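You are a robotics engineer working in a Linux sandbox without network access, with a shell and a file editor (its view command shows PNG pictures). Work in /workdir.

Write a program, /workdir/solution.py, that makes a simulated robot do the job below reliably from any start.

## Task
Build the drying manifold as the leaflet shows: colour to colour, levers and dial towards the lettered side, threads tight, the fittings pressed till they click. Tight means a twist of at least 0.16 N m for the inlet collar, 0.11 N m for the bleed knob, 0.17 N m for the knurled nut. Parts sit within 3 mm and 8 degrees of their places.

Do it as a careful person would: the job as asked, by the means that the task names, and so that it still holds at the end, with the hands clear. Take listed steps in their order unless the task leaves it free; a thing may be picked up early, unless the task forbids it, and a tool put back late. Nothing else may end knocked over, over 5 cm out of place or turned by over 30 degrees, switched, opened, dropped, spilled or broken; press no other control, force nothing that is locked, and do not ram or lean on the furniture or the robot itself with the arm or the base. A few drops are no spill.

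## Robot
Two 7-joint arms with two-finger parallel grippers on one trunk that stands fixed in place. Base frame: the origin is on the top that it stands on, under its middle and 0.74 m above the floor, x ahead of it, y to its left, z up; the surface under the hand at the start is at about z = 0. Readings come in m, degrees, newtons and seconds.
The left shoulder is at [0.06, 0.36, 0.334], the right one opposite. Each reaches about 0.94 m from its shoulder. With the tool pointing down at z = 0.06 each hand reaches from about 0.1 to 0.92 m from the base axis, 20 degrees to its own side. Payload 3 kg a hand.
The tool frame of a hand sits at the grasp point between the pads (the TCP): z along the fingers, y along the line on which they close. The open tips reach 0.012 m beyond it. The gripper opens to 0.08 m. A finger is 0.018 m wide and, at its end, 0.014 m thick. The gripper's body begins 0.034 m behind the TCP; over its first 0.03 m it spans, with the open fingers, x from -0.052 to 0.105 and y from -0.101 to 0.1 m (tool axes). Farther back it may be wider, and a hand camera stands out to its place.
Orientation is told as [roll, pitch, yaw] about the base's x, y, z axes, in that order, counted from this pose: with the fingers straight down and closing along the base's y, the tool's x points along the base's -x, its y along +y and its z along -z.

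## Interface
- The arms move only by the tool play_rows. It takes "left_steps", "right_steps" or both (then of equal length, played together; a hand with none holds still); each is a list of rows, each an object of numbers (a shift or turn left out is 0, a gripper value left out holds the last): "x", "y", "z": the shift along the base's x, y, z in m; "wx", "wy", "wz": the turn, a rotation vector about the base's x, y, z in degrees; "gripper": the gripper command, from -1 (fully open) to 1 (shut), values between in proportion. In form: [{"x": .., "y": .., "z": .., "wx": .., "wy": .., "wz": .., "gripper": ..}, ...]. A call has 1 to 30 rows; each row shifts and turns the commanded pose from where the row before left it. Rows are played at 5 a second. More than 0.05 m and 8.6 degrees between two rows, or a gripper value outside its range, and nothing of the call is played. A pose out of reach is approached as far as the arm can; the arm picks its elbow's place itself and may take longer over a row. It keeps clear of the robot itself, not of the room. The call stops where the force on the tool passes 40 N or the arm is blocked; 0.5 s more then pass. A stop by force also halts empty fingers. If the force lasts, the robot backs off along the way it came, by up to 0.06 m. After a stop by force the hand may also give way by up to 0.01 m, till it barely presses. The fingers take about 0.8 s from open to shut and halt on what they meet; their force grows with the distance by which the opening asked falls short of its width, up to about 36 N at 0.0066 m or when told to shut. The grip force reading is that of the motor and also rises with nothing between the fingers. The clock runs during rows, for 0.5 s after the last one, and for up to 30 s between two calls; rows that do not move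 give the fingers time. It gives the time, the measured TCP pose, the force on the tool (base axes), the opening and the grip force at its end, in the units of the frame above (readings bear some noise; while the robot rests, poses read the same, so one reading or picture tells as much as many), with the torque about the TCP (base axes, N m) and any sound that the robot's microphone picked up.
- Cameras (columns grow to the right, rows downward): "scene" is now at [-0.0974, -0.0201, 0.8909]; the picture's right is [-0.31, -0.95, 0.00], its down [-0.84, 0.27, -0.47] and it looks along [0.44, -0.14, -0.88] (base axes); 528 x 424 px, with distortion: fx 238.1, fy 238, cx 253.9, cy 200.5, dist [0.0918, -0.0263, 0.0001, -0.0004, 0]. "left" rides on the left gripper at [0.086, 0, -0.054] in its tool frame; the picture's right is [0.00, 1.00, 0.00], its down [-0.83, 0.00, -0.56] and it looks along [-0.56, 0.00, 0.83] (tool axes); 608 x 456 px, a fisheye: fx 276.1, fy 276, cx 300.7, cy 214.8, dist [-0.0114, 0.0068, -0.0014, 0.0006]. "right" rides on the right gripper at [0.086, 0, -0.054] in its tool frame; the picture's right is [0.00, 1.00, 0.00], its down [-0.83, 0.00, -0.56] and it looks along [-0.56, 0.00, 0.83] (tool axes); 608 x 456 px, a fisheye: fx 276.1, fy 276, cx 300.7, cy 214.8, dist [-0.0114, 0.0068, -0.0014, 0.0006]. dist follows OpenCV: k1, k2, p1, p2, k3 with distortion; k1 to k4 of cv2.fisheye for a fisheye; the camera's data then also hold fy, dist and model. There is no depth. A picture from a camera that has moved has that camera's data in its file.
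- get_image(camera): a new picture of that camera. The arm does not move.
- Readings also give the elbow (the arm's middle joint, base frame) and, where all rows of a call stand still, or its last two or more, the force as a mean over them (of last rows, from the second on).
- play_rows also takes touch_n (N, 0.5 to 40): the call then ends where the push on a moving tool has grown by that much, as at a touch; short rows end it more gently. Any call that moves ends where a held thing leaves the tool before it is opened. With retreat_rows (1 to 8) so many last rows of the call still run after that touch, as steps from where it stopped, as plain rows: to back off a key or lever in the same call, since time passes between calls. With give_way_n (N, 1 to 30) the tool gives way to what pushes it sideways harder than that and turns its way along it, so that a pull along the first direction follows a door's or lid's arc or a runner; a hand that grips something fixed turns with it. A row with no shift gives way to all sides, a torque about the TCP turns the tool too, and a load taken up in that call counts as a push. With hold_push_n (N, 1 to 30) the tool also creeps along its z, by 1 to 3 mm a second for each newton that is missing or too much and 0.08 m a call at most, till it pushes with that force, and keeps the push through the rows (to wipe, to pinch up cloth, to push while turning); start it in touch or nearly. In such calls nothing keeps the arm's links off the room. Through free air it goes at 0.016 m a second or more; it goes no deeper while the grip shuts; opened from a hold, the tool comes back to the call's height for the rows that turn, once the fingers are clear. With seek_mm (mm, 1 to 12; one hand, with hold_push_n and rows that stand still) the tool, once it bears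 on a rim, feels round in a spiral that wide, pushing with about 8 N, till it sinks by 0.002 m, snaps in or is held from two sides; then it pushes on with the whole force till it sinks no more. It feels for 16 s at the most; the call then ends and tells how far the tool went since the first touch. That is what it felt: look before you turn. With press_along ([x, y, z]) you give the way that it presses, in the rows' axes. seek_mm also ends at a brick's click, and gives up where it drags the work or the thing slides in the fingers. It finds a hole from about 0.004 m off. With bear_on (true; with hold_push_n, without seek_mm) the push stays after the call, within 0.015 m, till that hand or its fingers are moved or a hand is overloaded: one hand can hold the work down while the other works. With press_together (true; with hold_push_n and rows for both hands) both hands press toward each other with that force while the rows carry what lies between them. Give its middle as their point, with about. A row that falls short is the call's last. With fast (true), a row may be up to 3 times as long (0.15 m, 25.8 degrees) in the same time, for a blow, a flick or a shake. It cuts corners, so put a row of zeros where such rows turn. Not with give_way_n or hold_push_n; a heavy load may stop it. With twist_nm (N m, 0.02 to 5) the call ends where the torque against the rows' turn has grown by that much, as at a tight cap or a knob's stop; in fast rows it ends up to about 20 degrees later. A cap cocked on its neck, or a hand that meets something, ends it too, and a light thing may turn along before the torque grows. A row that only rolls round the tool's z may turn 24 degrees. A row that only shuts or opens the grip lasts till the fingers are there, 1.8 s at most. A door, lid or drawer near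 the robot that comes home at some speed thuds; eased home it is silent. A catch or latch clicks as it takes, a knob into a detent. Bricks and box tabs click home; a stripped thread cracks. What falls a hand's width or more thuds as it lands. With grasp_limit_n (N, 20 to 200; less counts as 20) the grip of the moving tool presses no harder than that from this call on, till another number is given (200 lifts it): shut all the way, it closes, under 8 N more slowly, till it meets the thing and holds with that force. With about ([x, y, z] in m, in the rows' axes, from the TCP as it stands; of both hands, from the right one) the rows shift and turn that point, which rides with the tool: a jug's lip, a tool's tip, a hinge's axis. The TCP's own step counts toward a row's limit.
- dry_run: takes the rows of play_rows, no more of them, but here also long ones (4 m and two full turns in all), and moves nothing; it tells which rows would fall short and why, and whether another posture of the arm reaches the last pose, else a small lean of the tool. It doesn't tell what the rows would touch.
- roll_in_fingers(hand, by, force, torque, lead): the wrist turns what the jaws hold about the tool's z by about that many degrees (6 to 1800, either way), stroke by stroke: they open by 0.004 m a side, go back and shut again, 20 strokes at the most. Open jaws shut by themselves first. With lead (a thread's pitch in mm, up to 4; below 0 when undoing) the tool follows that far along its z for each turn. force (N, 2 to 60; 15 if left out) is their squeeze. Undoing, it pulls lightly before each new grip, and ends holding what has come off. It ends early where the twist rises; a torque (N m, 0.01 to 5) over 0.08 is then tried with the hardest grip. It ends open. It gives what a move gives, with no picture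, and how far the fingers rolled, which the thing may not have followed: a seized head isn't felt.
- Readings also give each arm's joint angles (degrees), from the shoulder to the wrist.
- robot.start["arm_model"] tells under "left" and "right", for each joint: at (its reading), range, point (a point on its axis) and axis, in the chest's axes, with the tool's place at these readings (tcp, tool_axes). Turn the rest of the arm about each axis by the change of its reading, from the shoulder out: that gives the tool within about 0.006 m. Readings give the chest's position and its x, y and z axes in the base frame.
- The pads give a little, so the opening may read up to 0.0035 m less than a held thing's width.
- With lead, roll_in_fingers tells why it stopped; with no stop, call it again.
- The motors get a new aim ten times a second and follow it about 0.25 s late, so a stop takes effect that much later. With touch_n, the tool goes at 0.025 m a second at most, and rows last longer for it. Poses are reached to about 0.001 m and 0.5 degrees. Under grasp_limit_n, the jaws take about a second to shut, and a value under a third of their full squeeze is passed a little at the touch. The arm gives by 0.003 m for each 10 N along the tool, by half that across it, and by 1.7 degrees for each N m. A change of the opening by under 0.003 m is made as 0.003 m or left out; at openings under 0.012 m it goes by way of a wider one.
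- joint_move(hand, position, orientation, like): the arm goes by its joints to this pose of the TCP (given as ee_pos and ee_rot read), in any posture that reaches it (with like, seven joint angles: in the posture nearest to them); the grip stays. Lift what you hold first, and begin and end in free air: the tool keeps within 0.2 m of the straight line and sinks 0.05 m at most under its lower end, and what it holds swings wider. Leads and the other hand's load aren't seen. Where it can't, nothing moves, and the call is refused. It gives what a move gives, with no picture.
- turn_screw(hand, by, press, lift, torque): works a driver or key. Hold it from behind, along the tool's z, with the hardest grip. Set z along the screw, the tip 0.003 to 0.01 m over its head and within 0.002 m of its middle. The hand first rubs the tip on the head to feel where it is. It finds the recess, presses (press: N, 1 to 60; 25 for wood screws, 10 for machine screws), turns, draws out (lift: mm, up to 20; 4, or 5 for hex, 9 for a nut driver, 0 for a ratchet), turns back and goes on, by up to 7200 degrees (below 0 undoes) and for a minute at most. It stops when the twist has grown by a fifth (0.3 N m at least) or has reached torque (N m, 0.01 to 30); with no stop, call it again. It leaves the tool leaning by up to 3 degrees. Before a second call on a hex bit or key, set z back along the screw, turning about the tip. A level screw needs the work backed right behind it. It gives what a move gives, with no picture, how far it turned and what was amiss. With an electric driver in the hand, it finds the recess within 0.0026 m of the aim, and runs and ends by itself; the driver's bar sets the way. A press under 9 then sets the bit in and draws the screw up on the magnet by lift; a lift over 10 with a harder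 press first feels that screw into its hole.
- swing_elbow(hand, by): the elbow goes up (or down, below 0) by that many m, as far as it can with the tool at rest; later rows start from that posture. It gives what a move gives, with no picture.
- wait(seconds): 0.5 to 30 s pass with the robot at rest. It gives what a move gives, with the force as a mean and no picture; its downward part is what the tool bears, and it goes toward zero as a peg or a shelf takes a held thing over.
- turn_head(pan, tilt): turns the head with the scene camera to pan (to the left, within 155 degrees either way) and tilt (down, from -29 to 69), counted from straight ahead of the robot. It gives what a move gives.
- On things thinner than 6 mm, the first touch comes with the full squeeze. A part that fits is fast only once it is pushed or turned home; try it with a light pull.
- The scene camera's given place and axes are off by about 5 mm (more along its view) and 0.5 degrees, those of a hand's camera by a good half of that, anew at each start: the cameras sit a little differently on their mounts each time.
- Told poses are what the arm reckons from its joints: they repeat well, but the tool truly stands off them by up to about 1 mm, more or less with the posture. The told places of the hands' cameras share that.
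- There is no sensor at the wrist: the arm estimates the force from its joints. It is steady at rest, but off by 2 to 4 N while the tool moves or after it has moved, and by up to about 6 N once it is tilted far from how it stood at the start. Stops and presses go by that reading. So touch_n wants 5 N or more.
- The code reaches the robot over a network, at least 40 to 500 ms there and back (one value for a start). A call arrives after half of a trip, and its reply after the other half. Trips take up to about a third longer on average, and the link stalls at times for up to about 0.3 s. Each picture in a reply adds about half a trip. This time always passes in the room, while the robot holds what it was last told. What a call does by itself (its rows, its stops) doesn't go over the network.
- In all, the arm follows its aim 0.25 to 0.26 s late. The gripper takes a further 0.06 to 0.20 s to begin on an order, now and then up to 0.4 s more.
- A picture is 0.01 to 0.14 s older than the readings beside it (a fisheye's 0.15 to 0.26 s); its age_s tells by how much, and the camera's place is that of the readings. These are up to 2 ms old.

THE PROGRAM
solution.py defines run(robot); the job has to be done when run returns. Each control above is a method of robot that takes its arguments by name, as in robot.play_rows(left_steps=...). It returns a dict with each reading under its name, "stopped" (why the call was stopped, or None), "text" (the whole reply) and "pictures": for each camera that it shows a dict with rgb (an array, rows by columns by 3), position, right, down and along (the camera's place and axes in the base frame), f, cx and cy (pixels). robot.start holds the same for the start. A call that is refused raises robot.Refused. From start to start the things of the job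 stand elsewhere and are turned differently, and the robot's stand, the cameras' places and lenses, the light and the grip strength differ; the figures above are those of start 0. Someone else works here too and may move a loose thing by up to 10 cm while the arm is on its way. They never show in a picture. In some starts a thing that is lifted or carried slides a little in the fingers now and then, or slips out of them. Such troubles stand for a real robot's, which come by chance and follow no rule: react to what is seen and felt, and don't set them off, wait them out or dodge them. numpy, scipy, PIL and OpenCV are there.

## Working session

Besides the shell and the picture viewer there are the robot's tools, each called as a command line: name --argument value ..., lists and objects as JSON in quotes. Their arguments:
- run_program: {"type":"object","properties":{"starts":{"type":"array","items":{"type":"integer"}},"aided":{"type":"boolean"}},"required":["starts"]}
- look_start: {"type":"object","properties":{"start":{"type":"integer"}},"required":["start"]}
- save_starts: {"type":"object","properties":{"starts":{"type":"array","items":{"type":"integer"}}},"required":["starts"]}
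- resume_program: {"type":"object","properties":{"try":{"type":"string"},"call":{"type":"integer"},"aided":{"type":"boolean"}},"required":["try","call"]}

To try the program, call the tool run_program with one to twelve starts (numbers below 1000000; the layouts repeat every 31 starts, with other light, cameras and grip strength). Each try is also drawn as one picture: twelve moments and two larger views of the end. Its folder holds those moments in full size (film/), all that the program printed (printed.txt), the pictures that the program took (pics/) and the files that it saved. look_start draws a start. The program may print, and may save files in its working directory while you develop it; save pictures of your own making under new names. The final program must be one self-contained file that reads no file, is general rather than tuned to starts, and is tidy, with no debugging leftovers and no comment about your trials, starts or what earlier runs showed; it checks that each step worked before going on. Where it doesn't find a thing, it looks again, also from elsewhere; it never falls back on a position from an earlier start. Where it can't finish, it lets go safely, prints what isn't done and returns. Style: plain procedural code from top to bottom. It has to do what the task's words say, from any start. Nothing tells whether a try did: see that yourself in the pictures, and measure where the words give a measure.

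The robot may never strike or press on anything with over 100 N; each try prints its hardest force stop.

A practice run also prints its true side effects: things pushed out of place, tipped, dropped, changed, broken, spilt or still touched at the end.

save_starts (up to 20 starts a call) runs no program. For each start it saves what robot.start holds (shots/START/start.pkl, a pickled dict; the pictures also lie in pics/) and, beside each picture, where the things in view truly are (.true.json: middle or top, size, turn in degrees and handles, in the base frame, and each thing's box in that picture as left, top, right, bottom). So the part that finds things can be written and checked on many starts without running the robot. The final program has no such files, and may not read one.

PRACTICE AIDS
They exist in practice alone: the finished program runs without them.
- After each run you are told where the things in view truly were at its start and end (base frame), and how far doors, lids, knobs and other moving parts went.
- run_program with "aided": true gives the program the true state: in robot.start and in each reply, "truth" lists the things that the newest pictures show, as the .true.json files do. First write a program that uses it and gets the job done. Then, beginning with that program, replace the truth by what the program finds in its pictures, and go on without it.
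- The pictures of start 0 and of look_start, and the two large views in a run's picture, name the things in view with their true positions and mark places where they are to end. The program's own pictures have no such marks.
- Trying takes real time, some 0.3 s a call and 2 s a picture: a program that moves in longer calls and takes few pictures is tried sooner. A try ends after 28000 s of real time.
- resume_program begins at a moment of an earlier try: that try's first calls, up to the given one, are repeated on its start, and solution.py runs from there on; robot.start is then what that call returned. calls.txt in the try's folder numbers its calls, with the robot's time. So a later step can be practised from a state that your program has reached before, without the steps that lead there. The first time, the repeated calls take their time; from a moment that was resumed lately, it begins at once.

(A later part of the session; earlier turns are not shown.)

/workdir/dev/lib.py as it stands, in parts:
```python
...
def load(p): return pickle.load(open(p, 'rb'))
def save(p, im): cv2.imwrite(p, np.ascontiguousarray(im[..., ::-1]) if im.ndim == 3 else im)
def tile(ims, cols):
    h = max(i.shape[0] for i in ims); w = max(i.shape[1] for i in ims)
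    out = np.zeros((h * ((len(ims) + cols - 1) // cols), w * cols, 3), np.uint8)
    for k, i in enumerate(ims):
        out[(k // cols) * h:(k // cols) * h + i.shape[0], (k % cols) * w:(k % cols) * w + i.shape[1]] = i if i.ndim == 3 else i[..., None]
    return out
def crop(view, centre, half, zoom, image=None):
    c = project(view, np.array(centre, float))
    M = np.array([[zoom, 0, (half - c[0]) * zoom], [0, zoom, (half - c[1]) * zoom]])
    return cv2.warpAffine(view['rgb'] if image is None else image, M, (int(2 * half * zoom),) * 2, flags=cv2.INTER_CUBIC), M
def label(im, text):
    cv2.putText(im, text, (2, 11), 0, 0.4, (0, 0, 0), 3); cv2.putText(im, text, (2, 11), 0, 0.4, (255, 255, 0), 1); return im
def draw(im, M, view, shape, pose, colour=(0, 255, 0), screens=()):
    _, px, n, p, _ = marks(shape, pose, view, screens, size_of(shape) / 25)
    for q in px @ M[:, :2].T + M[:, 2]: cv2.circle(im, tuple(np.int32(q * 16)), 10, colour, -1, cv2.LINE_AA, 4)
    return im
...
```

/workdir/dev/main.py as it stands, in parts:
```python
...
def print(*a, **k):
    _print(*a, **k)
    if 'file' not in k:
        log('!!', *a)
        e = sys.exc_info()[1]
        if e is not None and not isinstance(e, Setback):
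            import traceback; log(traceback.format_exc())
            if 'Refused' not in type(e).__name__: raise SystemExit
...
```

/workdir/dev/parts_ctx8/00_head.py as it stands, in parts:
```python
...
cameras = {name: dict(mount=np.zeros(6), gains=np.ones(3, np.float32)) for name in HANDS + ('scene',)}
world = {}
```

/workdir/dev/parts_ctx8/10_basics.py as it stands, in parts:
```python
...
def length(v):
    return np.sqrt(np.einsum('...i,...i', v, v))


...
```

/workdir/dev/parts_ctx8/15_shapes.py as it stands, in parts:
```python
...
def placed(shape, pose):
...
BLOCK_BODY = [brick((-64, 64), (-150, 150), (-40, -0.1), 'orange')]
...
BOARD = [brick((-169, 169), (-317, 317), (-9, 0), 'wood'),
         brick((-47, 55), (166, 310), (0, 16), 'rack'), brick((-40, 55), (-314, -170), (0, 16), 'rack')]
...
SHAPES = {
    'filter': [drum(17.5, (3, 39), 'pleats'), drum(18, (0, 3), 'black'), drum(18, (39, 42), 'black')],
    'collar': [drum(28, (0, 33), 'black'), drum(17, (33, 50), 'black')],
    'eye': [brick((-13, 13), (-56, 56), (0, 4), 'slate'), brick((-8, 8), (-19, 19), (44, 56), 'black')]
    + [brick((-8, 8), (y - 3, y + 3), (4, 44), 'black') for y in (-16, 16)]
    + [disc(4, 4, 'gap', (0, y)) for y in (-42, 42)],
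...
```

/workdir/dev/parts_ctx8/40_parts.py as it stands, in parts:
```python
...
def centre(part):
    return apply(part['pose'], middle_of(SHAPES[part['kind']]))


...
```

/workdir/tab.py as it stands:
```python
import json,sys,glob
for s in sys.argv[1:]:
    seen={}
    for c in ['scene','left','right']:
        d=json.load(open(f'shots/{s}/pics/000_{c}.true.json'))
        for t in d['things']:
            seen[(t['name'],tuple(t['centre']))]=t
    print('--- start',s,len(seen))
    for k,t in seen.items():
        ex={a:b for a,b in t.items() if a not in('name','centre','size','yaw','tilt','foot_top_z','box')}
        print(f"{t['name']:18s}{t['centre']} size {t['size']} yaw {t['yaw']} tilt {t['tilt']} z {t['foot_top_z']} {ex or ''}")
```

View /workdir/runs/024_start68/film.png

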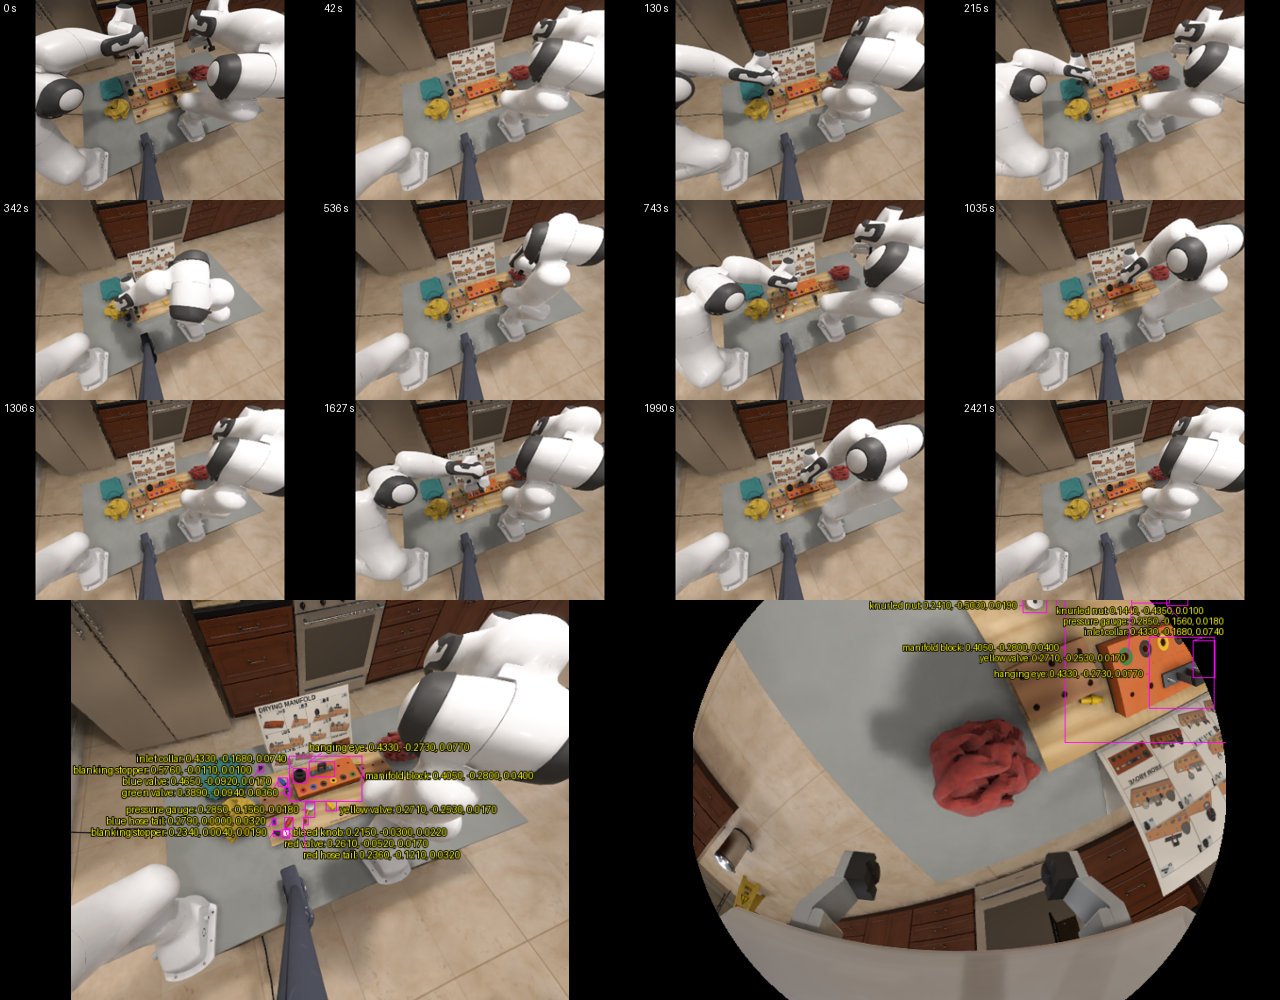

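```bash
cd /workdir; python dev/lg.py 024_start68 | cut -c1-150 | awk '/== mount 3/{f=1} f' | grep -v joint_move | head -50; for k in 6 13 20 22 27 28; do python tab.py $k | grep -E "nut|start"; done
```

```text
== mount 3 nut call 388 t 810 real 1227
 confirm nut pic71 n0 0.80 nopose true []
 confirm nut pic83 n0 0.64 nopose true [[0.241, -0.503, 0.019], [0.144, -0.435, 0.01]]
 confirm nut pic95 n0 0.64 nopose true [[0.241, -0.503, 0.019], [0.144, -0.435, 0.01]]
!! nut: not found
== mount 3 nut call 444 t 986 real 1396
 confirm nut pic107 n0 0.63 nopose true [[0.241, -0.503, 0.019], [0.144, -0.435, 0.01]]
 confirm nut pic119 n0 0.64 nopose true [[0.241, -0.503, 0.019], [0.144, -0.435, 0.01]]
 confirm nut pic131 n0 0.64 nopose true [[0.241, -0.503, 0.019], [0.144, -0.435, 0.01]]
!! nut: not found
== mount 3 nut call 525 t 1224 real 1590
 confirm nut pic143 n0 0.65 nopose true [[0.241, -0.503, 0.019], [0.144, -0.435, 0.01]]
 confirm nut pic155 n0 0.65 nopose true [[0.241, -0.503, 0.019], [0.144, -0.435, 0.01]]
 confirm nut pic167 n0 0.65 nopose true [[0.241, -0.503, 0.019], [0.144, -0.435, 0.01]]
!! nut: not found
== mount 3 nut call 606 t 1463 real 1777
 confirm nut pic179 n0 0.65 nopose true [[0.241, -0.503, 0.019], [0.144, -0.435, 0.01]]
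 confirm nut pic191 n0 0.65 nopose true [[0.241, -0.503, 0.019], [0.144, -0.435, 0.01]]
 confirm nut pic203 n0 0.65 nopose true [[0.241, -0.503, 0.019], [0.144, -0.435, 0.01]]
!! nut: not found
survey [green valve 0.46] t 1760 real 2027
== mount 3 nut call 722 t 1760 real 2027
 confirm nut pic220 n0 0.60 nopose true [[0.241, -0.503, 0.019], [0.144, -0.435, 0.01]]
 confirm nut pic232 n0 0.62 nopose true [[0.241, -0.503, 0.019], [0.144, -0.435, 0.01]]
 confirm nut pic244 n0 0.64 nopose true [[0.241, -0.503, 0.019], [0.144, -0.435, 0.01]]
!! nut: not found
== mount 3 nut call 778 t 1941 real 2154
 confirm nut pic256 n0 0.62 nopose true [[0.241, -0.503, 0.019], [0.144, -0.435, 0.01]]
 confirm nut pic268 n0 0.61 nopose true [[0.241, -0.503, 0.019], [0.144, -0.435, 0.01]]
 confirm nut pic280 n0 0.59 nopose true [[0.241, -0.503, 0.019], [0.144, -0.435, 0.01]]
!! nut: not found
== mount 3 nut call 859 t 2191 real 2361
 confirm nut pic292 n0 0.59 nopose true [[0.241, -0.503, 0.019], [0.144, -0.435, 0.01]]
 confirm nut pic304 n0 0.60 nopose true [[0.241, -0.503, 0.019], [0.144, -0.435, 0.01]]
 confirm nut pic316 n0 0.64 nopose true [[0.241, -0.503, 0.019], [0.144, -0.435, 0.01]]
!! nut: not found
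!! Not done: nut, nut, knob, gauge, stopper, stopper, red valve, blue valve, yellow valve, green valve, red tail, blue tail, yellow tail, green tail
cpu 715
== end call 940 t 2421 real 2550
--- start 6 16
knurled nut       [0.241, -0.503, 0.019] size [0.025, 0.025, 0.019] yaw -15.0 tilt 0 z [0.009, 0.028] 
knurled nut       [0.144, -0.435, 0.01] size [0.025, 0.025, 0.019] yaw 110.0 tilt 0 z [0.0, 0.019] 
--- start 13 16
knurled nut       [0.202, -0.497, 0.019] size [0.025, 0.025, 0.019] yaw -175.0 tilt 0 z [0.009, 0.028] 
knurled nut       [0.251, -0.405, 0.019] size [0.025, 0.025, 0.019] yaw -75.0 tilt 0 z [0.009, 0.028] 
--- start 20 16
knurled nut       [0.153, -0.129, 0.01] size [0.025, 0.025, 0.019] yaw 39.0 tilt 180 z [0.0, 0.019] 
knurled nut       [0.2, -0.402, 0.019] size [0.025, 0.025, 0.019] yaw 50.0 tilt 0 z [0.009, 0.028] 
--- start 22 16
knurled nut       [0.179, -0.261, 0.01] size [0.025, 0.025, 0.019] yaw -15.0 tilt 7 z [-0.001, 0.022] 
knurled nut       [0.218, -0.332, 0.019] size [0.025, 0.025, 0.019] yaw -92.0 tilt 0 z [0.009, 0.028] 
--- start 27 16
knurled nut       [0.142, -0.267, 0.01] size [0.025, 0.025, 0.019] yaw 35.0 tilt 180 z [0.0, 0.019] 
knurled nut       [0.233, -0.273, 0.019] size [0.025, 0.025, 0.019] yaw -173.0 tilt 0 z [0.009, 0.028] 
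--- start 28 16
knurled nut       [0.216, -0.49, 0.019] size [0.025, 0.025, 0.019] yaw -122.0 tilt 0 z [0.009, 0.028] 
knurled nut       [0.19, -0.359, 0.019] size [0.025, 0.025, 0.019] yaw 57.0 tilt 0 z [0.009, 0.028] 
```

```bash
cd /workdir; cat dev/t_plan.py; ls dev/cache; cat dev/t_cache.py | head -30
```

```text
exec(open('/workdir/dev/lib.py').read())
from multiprocessing import Pool
class Fake:
    Refused=KeyError
    def dry_run(self,**k): return {'every row is in reach':1}
def put(hand,pose):
    q=solve_arm(hand,pose,PARKED)
    r=state['reading']; r[hand+'_ee_pos']=pose[:3,3]; r[hand+'_ee_rot']=Rotation.from_matrix((pose@inverse(FINGERS_DOWN))[:3,:3]).as_euler('xyz',degrees=True); r[hand+'_joint angles']=q
def setup(k):
    d=load(surveys()[k]); state.update(reading=d['start'],robot=Fake()); read_arms(d['start'])
    w=load(f'/workdir/dev/cache/w{k}.pkl'); world.update(w); world['parts']=kit(); world['misses']=[]
    for p,o in zip(world['parts'],w['parts']): p['pose']=o['pose']; p['score']=1
    for h,s in (('left',1),('right',-1)): put(h,tool_down([0.33,0.68*s,0.33],30*s))
def desc(p,c):
    g=c[1]; return f"{c[0][0]}{g['end'][0]}{angle_between((p['pose']@g['pose'])[:3,2],-UP):.0f}/{(g['opening']-g['width'])*1000:.0f}"
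def topview(p,half=.11,cell=.0011):
    c=centre(p); g=level_grid(c,half,half,cell); h=heights(surroundings(p),g); m=heights(body(p),g)>0
    im=cv2.applyColorMap(np.uint8(np.clip(h*2500,0,255)),cv2.COLORMAP_JET)[...,::-1].copy(); im[m]=255
    return np.ascontiguousarray(im[::-1,::-1])
name=lambda p:''.join(w[:3] for w in p['kind'].split())
out=[]
def locate(p): pass
def pick(h,p,g):
    out.append(f"[{name(p)} {h[0]}{g['end'][0]}{g['cost']:.0f}]"); p.update(hand=h,hold=inverse(g['pose']),rested=p['pose'],pose=None)
def put_down(p):
    h=p['hand']; pose=laydown(h,p)@p['hold']; p['hand']=None
    if apart(pose,p['rested'])[0]<1e-6: out.append('NOPLACE')
    p['pose']=pose
def push(p,h,start,step): out.append(f'<push {name(p)}>'); p['pose']=shift(0.8*step)@p['pose']
def one(k):
    setup(k); t0=time.time(); out[:]=[f'{k}:']; ims=[]
    def stuck(p): out.append(f'**{name(p)} STUCK**'); ims.append(label(topview(p),f"{k} {name(p)} {centre(p)[:2]}"))
    for p in world['parts']:
        if p['pose'] is None: out.append(f'?{name(p)}'); continue
        try: prepare(p)
        except Setback: stuck(p)
    out.append('|')
    for p in world['parts']:
        if p['pose'] is not None:
            try:
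                for _ in range(6):
                    c=plan(p)
                    if c: break
                    free(p)
                require(c,'')
                if c[1]['cost']>5: out.append(f"({name(p)} {c[1]['cost']:.0f})")
            except Setback: stuck(p)
        p.update(pose=seat_of(p),mounted=True,seater='left')
    print(*out,f'{time.time()-t0:.0f}s',flush=True)
    return ims
if __name__=='__main__':
    R=sum(Pool(2).map(one,[int(a) for a in sys.argv[1:]] or list(surveys()),1),[])
    if R: save('/tmp/a.png',tile(R[:40],6))
0.pkl
1.pkl
10.pkl
11.pkl
12.pkl
13.pkl
14.pkl
17.pkl
19.pkl
2.pkl
20.pkl
22.pkl
25.pkl
27.pkl
28.pkl
29.pkl
3.pkl
4.pkl
5.pkl
6.pkl
7.pkl
8.pkl
9.pkl
w0.pkl
w1.pkl
w10.pkl
w11.pkl
w12.pkl
w13.pkl
w14.pkl
w17.pkl
w19.pkl
w2.pkl
w20.pkl
w22.pkl
w25.pkl
w27.pkl
w28.pkl
w29.pkl
w3.pkl
w4.pkl
w5.pkl
w6.pkl
w7.pkl
w8.pkl
w9.pkl
exec(open('/workdir/dev/lib.py').read())
from multiprocessing import Pool
def one(kf):
    k,f=kf
    d=load(f); fresh(d)
    t=[t for t in d['truth'] if t['name']=='manifold block'][0]; c=np.array(t['centre'])
    r=sight_kit(d['views'][0]); out=[k]
    for h in HANDS:
        V=[v for v in d['views'] if v['camera']==h]
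        B=calibrate(h,V,r[0]); out+=[h,cameras[h]['mount'][:3]*1000,(B[:2,3]-c[:2])*1000,round(likeness(BLOCK_FACE,B,V,[])[0],2)]
    b=refine(BOARD,r[1],d['views'][1:],placed(BLOCK_BODY,B),(0.01,0.01,1e-6,1e-3,1e-3,2),(16,10,6,3))
    pickle.dump(dict(cameras=cameras,block=B,board=b),open(f'/workdir/dev/cache/{k}.pkl','wb'))
    print(*out,flush=True)
if __name__=='__main__':
    os.makedirs('/workdir/dev/cache',exist_ok=True)
    Pool(2).map(one,[(k,f) for k,f in surveys().items() if len(sys.argv)<2 or str(k) in sys.argv[1:]],1)
```

```bash
cd /workdir; python dev/lg.py 024_start75 | cut -c1-190 | grep -v "confirm" | head -90
```

```text
survey [] t 73 real 483
== free 13 red tail call 43 t 110 real 534
 take red tail right any w47 o61 cost 6.2 lean 0
 taken pic20 w45.4
 put down red tail w45.4
 #57 r row 14: the held thing left the tool p[237.2 -18.6 149.] f[-0.5, 0.1, 0.3] w0.0
!! red tail: stopped on the way
 #81 joint_move l hand: left, position: [0.33, 0.68, 0.33], orientation: [0, 0, 30], like: [-20.0, -25.0, -28.0, 142.0, -13.0, 61.0, -9.0] p[330.3 680.1 330.3] f[-0.5, 0.9, 0.2] w80.1
== mount 0 filter call 87 t 204 real 628
 take filter right top w36 o50 cost 0.0 lean 0
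 taken pic30 w35.0
 regard after pic31 0.46 at [433.7 -169.2 126.2] tilt 1 err [0.7 -0.2 -0.8] tt 0
 #110 r row 16: touch p[433.6 -168.1 72.1] f[-1.5, 0.8, 1.2] w34.7
 #111 r hp7 p[433.8 -167.9 71.9] f[-2.8, 0.0, 6.3] w34.7
 entered rise -0.6
 #112 r hp4, give_way_n: 4 p[433.8 -168.4 72.] f[-1.1, 0.1, 4.4] w34.7
 release rise -0.5
 inspect pic32 0.48 rise -1.7 at [433.3 -168.9 52.6] tilt 0 err [0.3 -0.9 -1.4] tt 0
== mount 1 collar call 115 t 262 real 691
 take collar left top w34 o48 cost 0.0 lean 0
 taken pic35 w33.3
 regard after pic36 0.42 at [432.8 -168.4 130.2] tilt 0 err [0.8 -0.4 -0.8] tt 0
 #139 l row 15: touch p[434.2 -168.2 102.2] f[0.8, -1.6, -1.2] w33.3
 #140 l hp7 p[434.3 -168.3 102.1] f[-1.3, 2.2, 7.1] w33.3
 entered rise 5.2
 #141 l hp4, give_way_n: 4 p[434.3 -168.3 102.2] f[-0.3, 0.4, 3.1] w33.3
   tw 100 100 100 100 100 100 100 100 100T6 100T6
 twist 0.36 at 1203
   tw 100T2
 twist 0.22 at 1235
 screwed True rolled 1235
 release rise -1.8
 inspect pic37 0.37 rise -2.1 at [434.3 -167.7 72.2] tilt 0 err [1.3 0.3 -1.8] tt 0
== mount 2 eye call 176 t 399 real 880
 take eye left top w16 o30 cost 0.0 lean 0
 taken pic40 w15.7
 regard after pic41 0.52 at [433.7 -271.5 133.5] tilt 0 err [-0.3 -0.5 0.5] tt 1 yaw -1 true 179.0
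 #199 l hp7 p[433.4 -272.9 100.5] f[-0.5, 0.8, 4.9] w15.7
 entered rise -0.2
 #200 l hp4, give_way_n: 4 p[433.3 -272.9 100.5] f[-0.3, 0.0, 3.0] w15.7
 release rise -0.2
 inspect pic42 0.64 rise -0.2 at [433.2 -272.6 77.1] tilt 0 err [-0.8 0.4 0.1] tt 0 yaw 0 true -180.0
== mount 3 nut call 203 t 448 real 920
== free 3 nut call 210 t 466 real 932
 take nut right top w25 o39 cost 2.5 lean 30
 #215 joint_move l hand: left, position: [0.33, 0.68, 0.33], orientation: [0, 0, 30], like: [-20.0, -25.0, -28.0, 142.0, -13.0, 61.0, -9.0] p[329.9 679.9 330.] f[1.3, 1.0, -2.9] w80.1
 taken pic45 w23.5
 put down nut w23.5
 release rise -53.2
 take nut right top w25 o39 cost 0.0 lean 0
 taken pic48 w23.8
 regard after pic49 0.77 at [433.4 -230.7 114.5] tilt 0 err [0.4 -0.7 -0.5] tt 1
 #253 r row 10: touch p[433.3 -230.4 83.] f[-0.8, 0.5, 1.3] w23.8
 #254 r hp7 p[433.3 -230.3 83.] f[-2.6, 0.1, 7.7] w23.8
 entered rise 7.6
 #255 r hp4, give_way_n: 4 p[433.3 -230.3 83.] f[-1.6, 0.2, 4.6] w23.8
   tw 76 76 76 76 77 76 76 76 76 77 76 76 76 76 76 76 77 76 76 76 76 76 76 76 76 76 76 76 76 76 76 76 77 76
 twist 0.14 at 2256
   tw 76T3
 twist 0.05 at 2332
   tw 76T2
 twist 0.16 at 2355
   tw 76T3
 twist 0.18 at 2429
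 screwed True rolled 2429
 release rise -0.2
 inspect pic50 0.58 rise 1.6 at [432.6 -231.3 64.4] tilt 0 err [0.6 -1.3 0.4] tt 0
== mount 4 nut call 350 t 744 real 1273
== free 4 nut call 356 t 754 real 1283
 take nut right top w25 o39 cost 2.5 lean 30
 taken pic53 w24.1
 put down nut w24.1
 #371 r row 3: touch p[224.7 85.1 24.6] f[-1.1, -1.6, -0.6] w24.1
 release rise -53.1
   (31 dry)
!! nut: the arm cannot rise
!! nut: the arm cannot rise
!! nut: the arm cannot rise
!! nut: the arm cannot rise
!! nut: the arm cannot rise
!! nut: the arm cannot rise
!! nut: the arm cannot rise
!! letting go: the arm cannot rise
!! letting go: the arm cannot rise
!! letting go: the arm cannot rise
!! letting go: the arm cannot rise
!! letting go: the arm cannot rise
!! letting go: the arm cannot rise
 #552 joint_move r hand: right, position: [0.33, -0.68, 0.33], orientation: [0, 0, -30], like: [-20.0, -25.0, -28.0, 142.0, -13.0, 61.0, -9.0] p[330.9 -680. 329.6] f[-1.4, -0.1, 0.5] w34.2
!! Not done: nut, knob, gauge, stopper, stopper, red valve, blue valve, yellow valve, green valve, red tail, blue tail, yellow tail, green tail
```

```bash
cd /workdir; awk '/#371/{f=1} f' runs/024_start75/log.txt | cut -c1-260 | head -12; sed -n '370,440p' runs/024_start75/calls.txt | awk '{printf "%s:%s:%s ", $1,$2,$4}'; python - <<'E'
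import pickle,glob
import numpy as np
for f in sorted(glob.glob('/workdir/runs/024_start75/*_05*.pkl')): 
    d=pickle.load(open(f,'rb')); r=d['reading']; print(f, r['right_ee_pos'], r['right_ee_rot'], r['right_joint angles'])
E
```

```text
   #371 play_rows r  {'stopped': "stopped in row 3 (right hand): the force on the tool changed by as much as was asked; the commanded pose now lies on the row's line, as far along as the tool got", 'stopped in row 3 (right hand)': "the force on the tool change
  release rise -53.1
   dry_run: right hand would fall short: row 1, 2, 3, 4, 5, 6, 7, 8 (row 1: the arm would meet the other arm; short by 0.061 m and 0.0 degrees; another posture of
   dry_run: right hand would fall short: row 1, 2, 3 (row 1: the arm would meet the other arm; short by 0.061 m and 0.0 degrees; another posture of the arm reache
   dry_run: right hand would fall short: row 1, 2 (row 1: the arm would meet the other arm; short by 0.061 m and 0.0 degrees; another posture of the arm reaches t
   dry_run: right hand would fall short: row 1, 2 (row 1: the arm would meet the other arm; short by 0.061 m and 0.0 degrees; another posture of the arm reaches t
   dry_run: right hand would fall short: row 1 (row 1: the arm would meet the other arm; short by 0.061 m and 0.0 degrees; another posture of the arm reaches the 
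   dry_run: right hand would fall short: row 1 (row 1: the arm would meet the other arm; short by 0.061 m and 0.0 degrees; another posture of the arm reaches the 
   dry_run: right hand would fall short: row 1, 2 (row 1: the arm would meet the other arm; short by 0.061 m and 0.0 degrees; another posture of the arm reaches t
   dry_run: right hand would fall short: row 1, 2 (row 1: the arm would meet the other arm; short by 0.061 m and 0.0 degrees; another posture of the arm reaches t
   dry_run: right hand would fall short: row 1, 2, 3 (row 1: the arm would meet the other arm; short by 0.061 m and 0.0 degrees; another posture of the arm reache
   dry_run: right hand would fall short: row 1, 2, 3, 4 (row 1: the arm would meet the other arm; short by 0.061 m and 0.0 degrees; another posture of the arm rea
370:793.7:play_rows 371:795.3:play_rows 372:796.6:play_rows 373:798.0:play_rows 374:798.4:dry_run 375:798.5:dry_run 376:798.8:dry_run 377:798.9:dry_run 378:799.1:dry_run 379:799.3:dry_run 380:799.4:dry_run 381:799.6:dry_run 382:799.8:dry_run 383:800.0:dry_run 384:800.2:dry_run 385:800.4:dry_run 386:800.7:dry_run 387:800.9:dry_run 388:801.2:dry_run 389:801.4:dry_run 390:801.5:dry_run 391:801.7:dry_run 392:801.9:dry_run 393:802.1:dry_run 394:802.3:dry_run 395:802.5:dry_run 396:802.7:dry_run 397:802.9:dry_run 398:803.0:dry_run 399:803.2:dry_run 400:803.4:dry_run 401:803.6:dry_run 402:803.7:dry_run 403:803.9:dry_run 404:804.1:dry_run 405:805.1:play_rows 406:806.0:play_rows 407:806.8:play_rows 408:807.7:play_rows 409:808.6:play_rows 410:809.4:play_rows 411:810.9:play_rows 412:812.7:play_rows 413:813.6:play_rows 414:814.5:play_rows 415:815.5:play_rows 416:816.4:play_rows 417:817.2:play_rows 418:818.1:play_rows 419:818.9:play_rows 420:819.8:play_rows 421:820.6:play_rows 422:822.1:play_rows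 423:824.0:play_rows 424:824.8:play_rows 425:825.7:play_rows 426:826.7:play_rows 427:827.6:play_rows 428:828.5:play_rows 429:829.3:play_rows 430:830.2:play_rows 431:831.1:play_rows 432:831.9:play_rows 433:833.4:play_rows 434:835.2:play_rows 435:836.1:play_rows 436:837.0:play_rows 437:838.0:play_rows 438:838.9:play_rows 439:839.8:play_rows 440:840.6:play_rows /workdir/runs/024_start75/confirm_052.pkl [0.2023, -0.5972, 0.159] [0.1, -15.0, 90.1] [-8.9, -39.5, -64.6, 166.7, -35.7, 54.3, -126.2]
/workdir/runs/024_start75/inspect_050.pkl [0.4325, -0.23, 0.1267] [0.0, 0.1, 84.0] [34.2, -1.2, -15.1, 157.3, -1.0, 23.9, -64.0]
```

View /workdir/runs/024_start75/film.png

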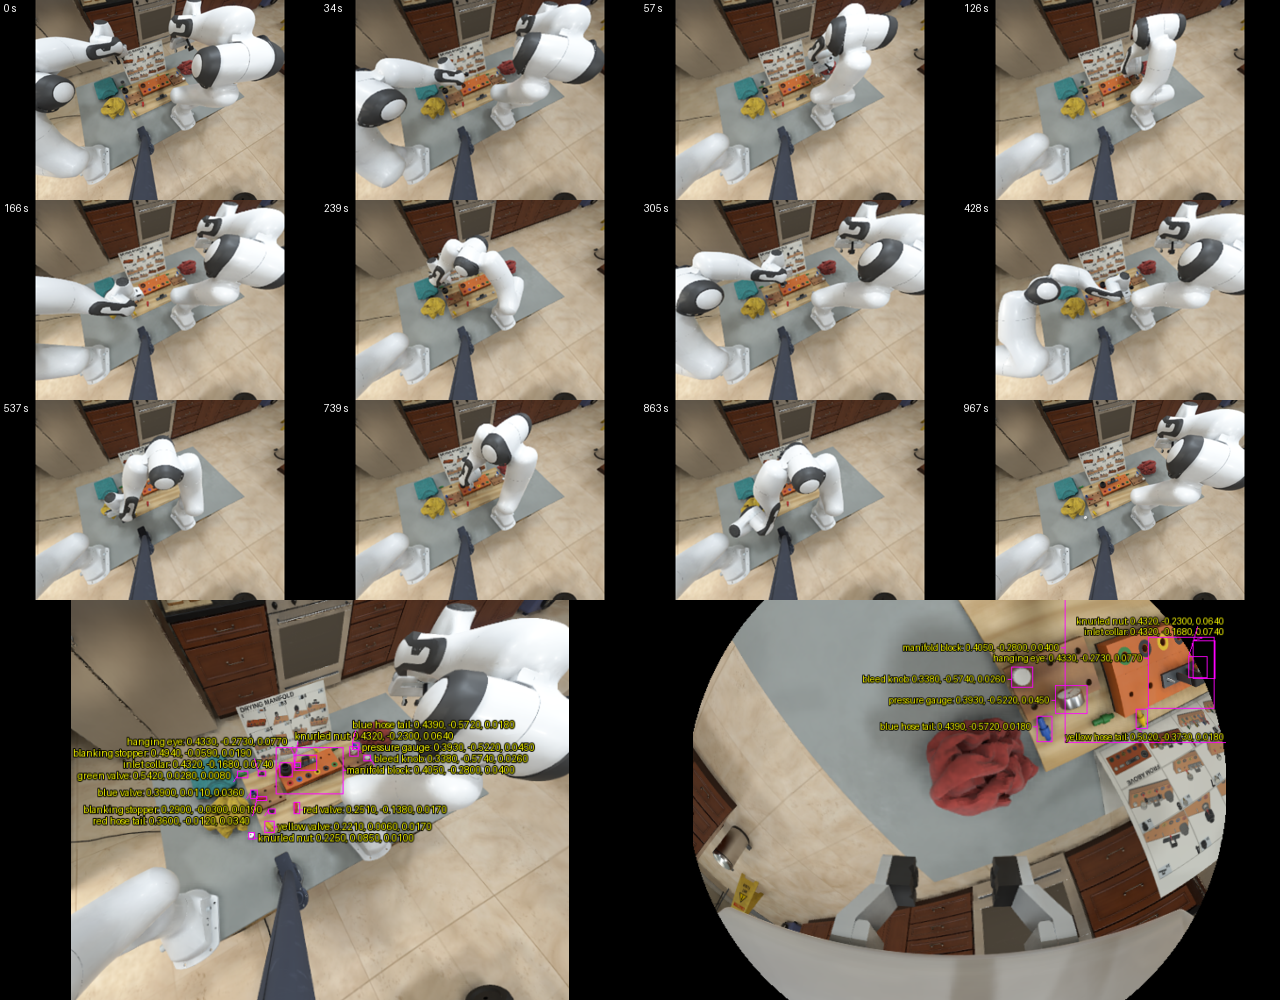

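```bash
cd /workdir; python dev/lg.py 024_start78 | cut -c1-150 | grep -v joint_move | awk '/== mount 0/{f=1} /== mount 15/{f=0} !f' | head -70
```

```text
survey [green valve 0.53] t 72 real 480
 confirm stopper pic19 n2 0.76 at [436.2 19.7 18.9] tilt 90 err [0.2 -1.3 -0.1] tt 90
== free 7 stopper call 46 t 122 real 516
 take stopper left any w31 o40 cost 7.3 lean 15
 taken pic20 w29.3
 put down stopper w29.3
 release rise -17.2
 confirm blue tail pic22 n2 0.63 at [503.1 -248. 17.4] tilt 90 err [-0.9 1. -0.6] tt 90
== free 14 blue tail call 71 t 174 real 561
 take blue tail right any w47 o61 cost 3.0 lean 0
 taken pic23 w45.2
 put down blue tail w45.2
 #86 r row 4: touch p[223.6 -0. 23.1] f[-0.1, -2.3, -1.2] w45.2
 release rise -53.4
 confirm yellow tail pic25 n2 0.67 at [426.6 -353.3 17.4] tilt 90
== free 15 yellow tail call 94 t 221 real 615
 confirm gauge pic27 n2 0.69 at [474.4 -418.3 18.1] tilt 90 err [0.4 0.7 0.1] tt 90
 take gauge right any w41 o55 cost 3.0 lean 0
 taken pic28 w38.8
 put down gauge w38.8
 #116 r row 3: touch p[259.2 -111.8 23.1] f[-1.3, -1.7, -0.4] w38.8
 release rise -17.4
 confirm yellow tail pic30 n2 0.66 at [426.5 -352.8 17.4] tilt 90
== free 15 yellow tail call 124 t 284 real 689
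 confirm green tail pic32 n2 0.67 at [440.9 -387.8 17.4] tilt 90
 take green tail right foot w17 o31 cost 1.1 lean 0
 taken pic33 w15.6
 put down green tail w15.6
 release rise -54.1
 confirm yellow tail pic35 n2 0.64 at [426.4 -353.2 17.4] tilt 90
== free 15 yellow tail call 153 t 337 real 756
 confirm red tail pic37 n2 0.57 at [392.6 -473.6 35.] tilt 0 err [-0.4 0.4 -0.] tt 0
 take red tail right top w12 o26 cost 0.0 lean 0
 taken pic38 w10.3
 put down red tail w10.3
 #174 r row 4: touch p[274.2 100.4 48.8] f[-0.6, -1.1, -1.3] w10.3
 release rise -61.9
 confirm yellow tail pic40 n2 0.63 at [426.4 -353.3 17.4] tilt 90
== free 15 yellow tail call 182 t 390 real 810
 confirm knob pic42 n2 0.77 at [451.6 -482. 22.] tilt 0 err [-0.4 -0. 0.] tt 0
 take knob right top w26 o40 cost 0.5 lean 0
 taken pic43 w24.7
 put down knob w24.7
 #203 r row 3: touch p[460.9 14.3 35.1] f[-0.2, -1.4, -0.3] w24.7
 release rise -28.0
 confirm yellow tail pic45 n2 0.64 at [426.4 -353.3 17.4] tilt 90
== free 15 yellow tail call 211 t 445 real 855
!! yellow tail: no hand can get at it
 confirm yellow tail pic47 n2 0.64 at [426.1 -353.1 17.4] tilt 90
== free 15 yellow tail call 221 t 465 real 869
!! yellow tail: no hand can get at it
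 confirm yellow tail pic49 n2 0.64 at [426.3 -353.3 17.4] tilt 90
== free 15 yellow tail call 231 t 485 real 883
!! yellow tail: no hand can get at it
 confirm yellow tail pic51 n2 0.65 at [426.4 -353.2 17.4] tilt 90
== free 15 yellow tail call 241 t 506 real 899
!! yellow tail: no hand can get at it
survey [green valve 0.53] t 581 real 964
 confirm yellow tail pic70 n2 0.63 at [426.6 -353. 17.4] tilt 90
== free 15 yellow tail call 285 t 607 real 976
!! yellow tail: no hand can get at it
 confirm yellow tail pic72 n2 0.60 at [426.6 -353. 17.4] tilt 90
== free 15 yellow tail call 295 t 626 real 989
!! yellow tail: no hand can get at it
 confirm yellow tail pic74 n2 0.62 at [426.5 -352.9 17.4] tilt 90
== free 15 yellow tail call 305 t 646 real 1001
!! yellow tail: no hand can get at it
== mount 15 yellow tail call 1146 t 2289 real 2314
 confirm yellow tail pic169 n2 0.67 at [427.3 -353.4 17.4] tilt 90
== free 15 yellow tail call 1152 t 2298 real 2318
```

```bash
cd /workdir; python dev/lg.py 024_start82 | cut -c1-150 | grep -v joint_move | awk '/== mount 0/{f=1} /== mount 9/{f=0} !f' | head -120
```

```text
survey [green valve 0.50] t 69 real 369
 confirm stopper pic19 n2 0.60 at [433.4 31.6 18.9] tilt 90 err [0.4 -1.4 -0.1] tt 90
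== free 8 stopper call 45 t 117 real 417
 take stopper left any w31 o40 cost 5.7 lean 0
 taken pic20 w29.6
 put down stopper w29.6
 #60 l row 4: touch p[237.1 55.4 25.] f[0.0, 0.3, 0.5] w29.6
 release rise -17.6
 confirm blue valve pic22 n2 0.74 at [441.6 120.3 17.5] tilt 90 err [0.6 0.3 0.5] tt 90
== free 10 blue valve call 69 t 171 real 471
 take blue valve left any w50 o64 cost 7.8 lean 15
 taken pic23 w47.9
 put down blue valve w47.9
 #85 l row 4: touch p[260. -70.5 24.] f[-0.6, -0.2, 0.1] w47.9
 release rise -17.0
 confirm red tail pic25 n2 0.56 at [499.5 -367.7 17.4] tilt 90 err [-0.5 1.3 -0.6] tt 90
== free 13 red tail call 95 t 223 real 527
 take red tail right any w25 o39 cost 9.3 lean 0
 taken pic26 w9.5
 put down red tail w9.5
 #111 r row 4: touch p[206.7 -32.9 23.] f[-0.9, 0.6, -0.2] w9.5
 release rise -53.7
 confirm blue tail pic28 n2 0.62 at [423.3 -457.1 17.4] tilt 90 err [-1.7 -0.1 0.4] tt 90
== free 14 blue tail call 119 t 268 real 575
 confirm gauge pic30 n2 0.67 at [457.8 -460.7 18.1] tilt 90 err [-0.2 0.3 0.1] tt 90
 take gauge right any w41 o55 cost 3.0 lean 0
 taken pic31 w38.8
 put down gauge w38.8
 release rise -17.5
 confirm blue tail pic33 n2 0.69 at [424. -455.9 17.4] tilt 90 err [-1. 1.1 0.4] tt 90
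== free 14 blue tail call 149 t 325 real 656
 confirm knob pic35 n2 0.80 at [439.7 -374.5 22.] tilt 0 err [-0.3 0.5 0.] tt 0
 take knob right top w26 o40 cost 0.0 lean 0
 taken pic36 w24.5
 put down knob w24.5
 #170 r row 4: touch p[280.7 35.7 38.1] f[0.3, 2.9, 1.0] w24.5
 release rise -28.1
 confirm blue tail pic38 n2 0.72 at [424. -456. 17.4] tilt 90 err [-1. 1. 0.4] tt 90
== free 14 blue tail call 178 t 379 real 719
 confirm yellow tail pic40 n2 0.73 at [497.8 -419.9 17.4] tilt 90
 take yellow tail right any w28 o42 cost 3.0 lean 0
 taken pic41 w18.7
 put down yellow tail w18.7
 release rise -53.8
 confirm blue tail pic43 n2 0.69 at [424.1 -456. 17.4] tilt 90 err [-0.9 1. 0.4] tt 90
== free 14 blue tail call 207 t 437 real 787
!! blue tail: no hand can get at it
 confirm blue tail pic45 n2 0.67 at [423.9 -455.9 17.4] tilt 90 err [-1.1 1.1 0.4] tt 90
== free 14 blue tail call 218 t 462 real 820
!! blue tail: no hand can get at it
 confirm blue tail pic47 n2 0.73 at [423.9 -456. 17.4] tilt 90 err [-1.1 1. 0.4] tt 90
== free 14 blue tail call 229 t 488 real 845
!! blue tail: no hand can get at it
 confirm blue tail pic49 n2 0.69 at [424.1 -455.8 17.4] tilt 90 err [-0.9 1.2 0.4] tt 90
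== free 14 blue tail call 241 t 516 real 870
!! blue tail: no hand can get at it
survey [green valve 0.50] t 592 real 951
 confirm blue tail pic68 n2 0.70 at [423.7 -455.9 17.4] tilt 90 err [-1.3 1.1 0.4] tt 90
== free 14 blue tail call 286 t 615 real 964
 push blue tail right [430.4 -496.5 24.9] step [17.5 30.3 0.] lean 20
 confirm blue tail pic70 n2 0.65 at [425.9 -443.4 17.4] tilt 90 err [-0.1 2.6 0.4] tt 90
== free 14 blue tail call 299 t 642 real 1019
 push blue tail right [433.6 -479.3 22.5] step [17.5 30.3 0.] lean 0
 confirm green tail pic72 n2 0.54 at [419.7 -384.7 17.4] tilt 90
== free 16 green tail call 312 t 667 real 1042
 confirm blue tail pic74 n2 0.59 at [432. -416.1 17.6] tilt 90 err [-1. 1.9 0.6] tt 90
 take blue tail right any w46 o60 cost 9.8 lean 0
 taken pic75 w45.2
 put down blue tail w45.2
 #332 r row 2: touch p[295.3 195.9 24.2] f[-0.9, 0.8, 4.6] w45.2
 #333 r row 2: touch p[295. 196.2 22.9] f[0.0, 1.1, 6.1] w45.2
 #334 r row 4: touch p[295.1 196.4 22.9] f[-1.5, 1.3, 4.5] w45.2
 release rise -53.2
 confirm green tail pic77 n2 0.56 at [419.5 -381.8 17.4] tilt 90
== free 16 green tail call 342 t 719 real 1164
 take green tail right any w46 o51 cost 12.9 lean 0
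 taken pic78 w44.9
 put down green tail w44.9
 #356 r row 2: touch p[373.9 185.5 24.2] f[-0.3, 2.3, 5.3] w44.9
 #358 r row 3: touch p[374.6 186.3 22.8] f[-2.1, 2.4, 5.3] w44.9
 release rise -53.8
== mount 9 red valve call 1027 t 2054 real 2399
 confirm red valve pic146 n2 0.74 at [290.9 111.8 17.5] tilt 90 err [-0.1 0.8 0.5] tt 90
== free 9 red valve call 1034 t 2070 real 2408
 take red valve right any w50 o64 cost 3.0 lean 0
 #1040 r row 2: touch p[285.8 112.9 29.3] f[-0.6, -0.2, 1.2] w63.9
 #1041 r row 2: touch p[285.6 113. 29.1] f[-1.1, -0.9, 0.5] w63.9
!! red valve: the fingers met something
== mount 9 red valve call 1045 t 2094 real 2423
 confirm red valve pic149 n2 0.76 at [291.2 111.6 17.5] tilt 90 err [0.2 0.6 0.5] tt 90
== free 9 red valve call 1051 t 2104 real 2431
 take red valve right any w49 o63 cost 4.0 lean 0
 #1057 r row 1: touch p[286.7 113.2 29.1] f[-0.9, 0.8, 1.1] w62.9
 #1058 r row 2: touch p[286.7 113.7 29.] f[-0.1, 1.9, 1.3] w62.9
!! red valve: the fingers met something
== mount 9 red valve call 1064 t 2135 real 2451
 confirm red valve pic152 n2 0.71 at [290.9 111.9 17.5] tilt 90 err [-0.1 0.9 0.5] tt 90
== free 9 red valve call 1070 t 2145 real 2457
 take red valve left any w50 o64 cost 5.0 lean 0
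 #1077 l row 2: touch p[285.8 110.6 28.9] f[1.1, -2.6, 0.4] w63.6
 #1078 l row 1: touch p[285.8 110.7 29.] f[0.2, -1.9, -0.6] w63.6
!! red valve: the fingers met something
== mount 9 red valve call 1082 t 2174 real 2476
 confirm red valve pic155 n2 0.71 at [290.7 110.9 17.5] tilt 90 err [-0.3 -0.1 0.5] tt 90
== free 9 red valve call 1089 t 2192 real 2486
 take red valve right any w51 o65 cost 7.2 lean 0
 taken pic156 w48.6
 put down red valve w48.6
 #1109 r row 3: touch p[215.5 -97.7 25.1] f[-1.3, -0.9, 1.8] w48.6
 release rise -16.7
 confirm red valve pic158 n2 0.75 at [216.5 -95.5 17.5] tilt 90 err [0.5 -0.5 0.5] tt 90
 take red valve left foot w12 o26 cost 0.0 lean 0
 taken pic159 w10.5
 regard after pic161 0.45 at [383. -16.7 231.] tilt 48 err [0. 2.3 -0.] tt 46
 handed w19.4
 regard after pic162 0.40 at [362.9 -57.8 129.6] tilt 0 err [0.9 0.2 -0.4] tt 1 yaw 178 true -179.0
 #1149 r row 6: touch p[368.2 -58.8 88.] f[-2.1, -1.2, 0.3] w19.4
 #1150 r hp7 p[368.2 -58.4 85.4] f[-2.1, -3.3, 5.2] w19.4
 entered rise 7.5
 #1151 r hp26, give_way_n: 4 heard: snap p[367.8 -58.2 77.] f[-2.8, -3.1, 25.2] w19.4
```

```bash
cd /workdir; cat dev/t_conf.py | head -30; cat > dev/t_view.py <<'E'
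exec(open('/workdir/dev/lib.py').read())
# usage: t_view.py run/confirm_NNN ... : both views with all modelled things drawn
ims=[]
for a in sys.argv[1:]:
    d=load(f'/workdir/runs/{a}.pkl'); world.update(d['world']); cameras.update(d['cameras']); p=world['parts'][d['i']]
    c=centre(p) if p['pose'] is not None else p['last']
    for v in d['views'][:2]:
        im,M=crop(v,c,105,2.2)
        draw(im,M,v,BOARD,world['board'],(0,255,255),placed(BLOCK_BODY,world['block'])); draw(im,M,v,BLOCK_BODY,world['block'],(0,255,255))
        for o in world['parts']:
            if o['pose'] is not None and length(centre(o)-c)<0.12: draw(im,M,v,SHAPES[o['kind']],o['pose'],(255,0,255) if o is p else (0,255,0))
        ims.append(label(im,a))
save('/tmp/a.png',tile(ims,2 if len(ims)<5 else 4))
E
python dev/t_view.py 024_start78/confirm_047 024_start82/confirm_149 024_start82/confirm_045 024_start82/confirm_077
```

```text
exec(open('/workdir/dev/lib.py').read())
def dumps(kinds, pat='runs/01[4-9]*/confirm_*.pkl'):
    for f in sorted(glob.glob(pat)):
        c = load(f); p = c['world']['parts'][c['i']]
        if family(p['kind']) not in kinds: continue
        world.clear(); world.update(c['world']); world.setdefault('misses', []); cameras.update(c['cameras'])
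        for q in world['parts']: q.setdefault('seater', None)
        for v in c['views']: develop(v)
        yield f, c, p
read_arms(load('/workdir/shots/0/start.pkl'))
```

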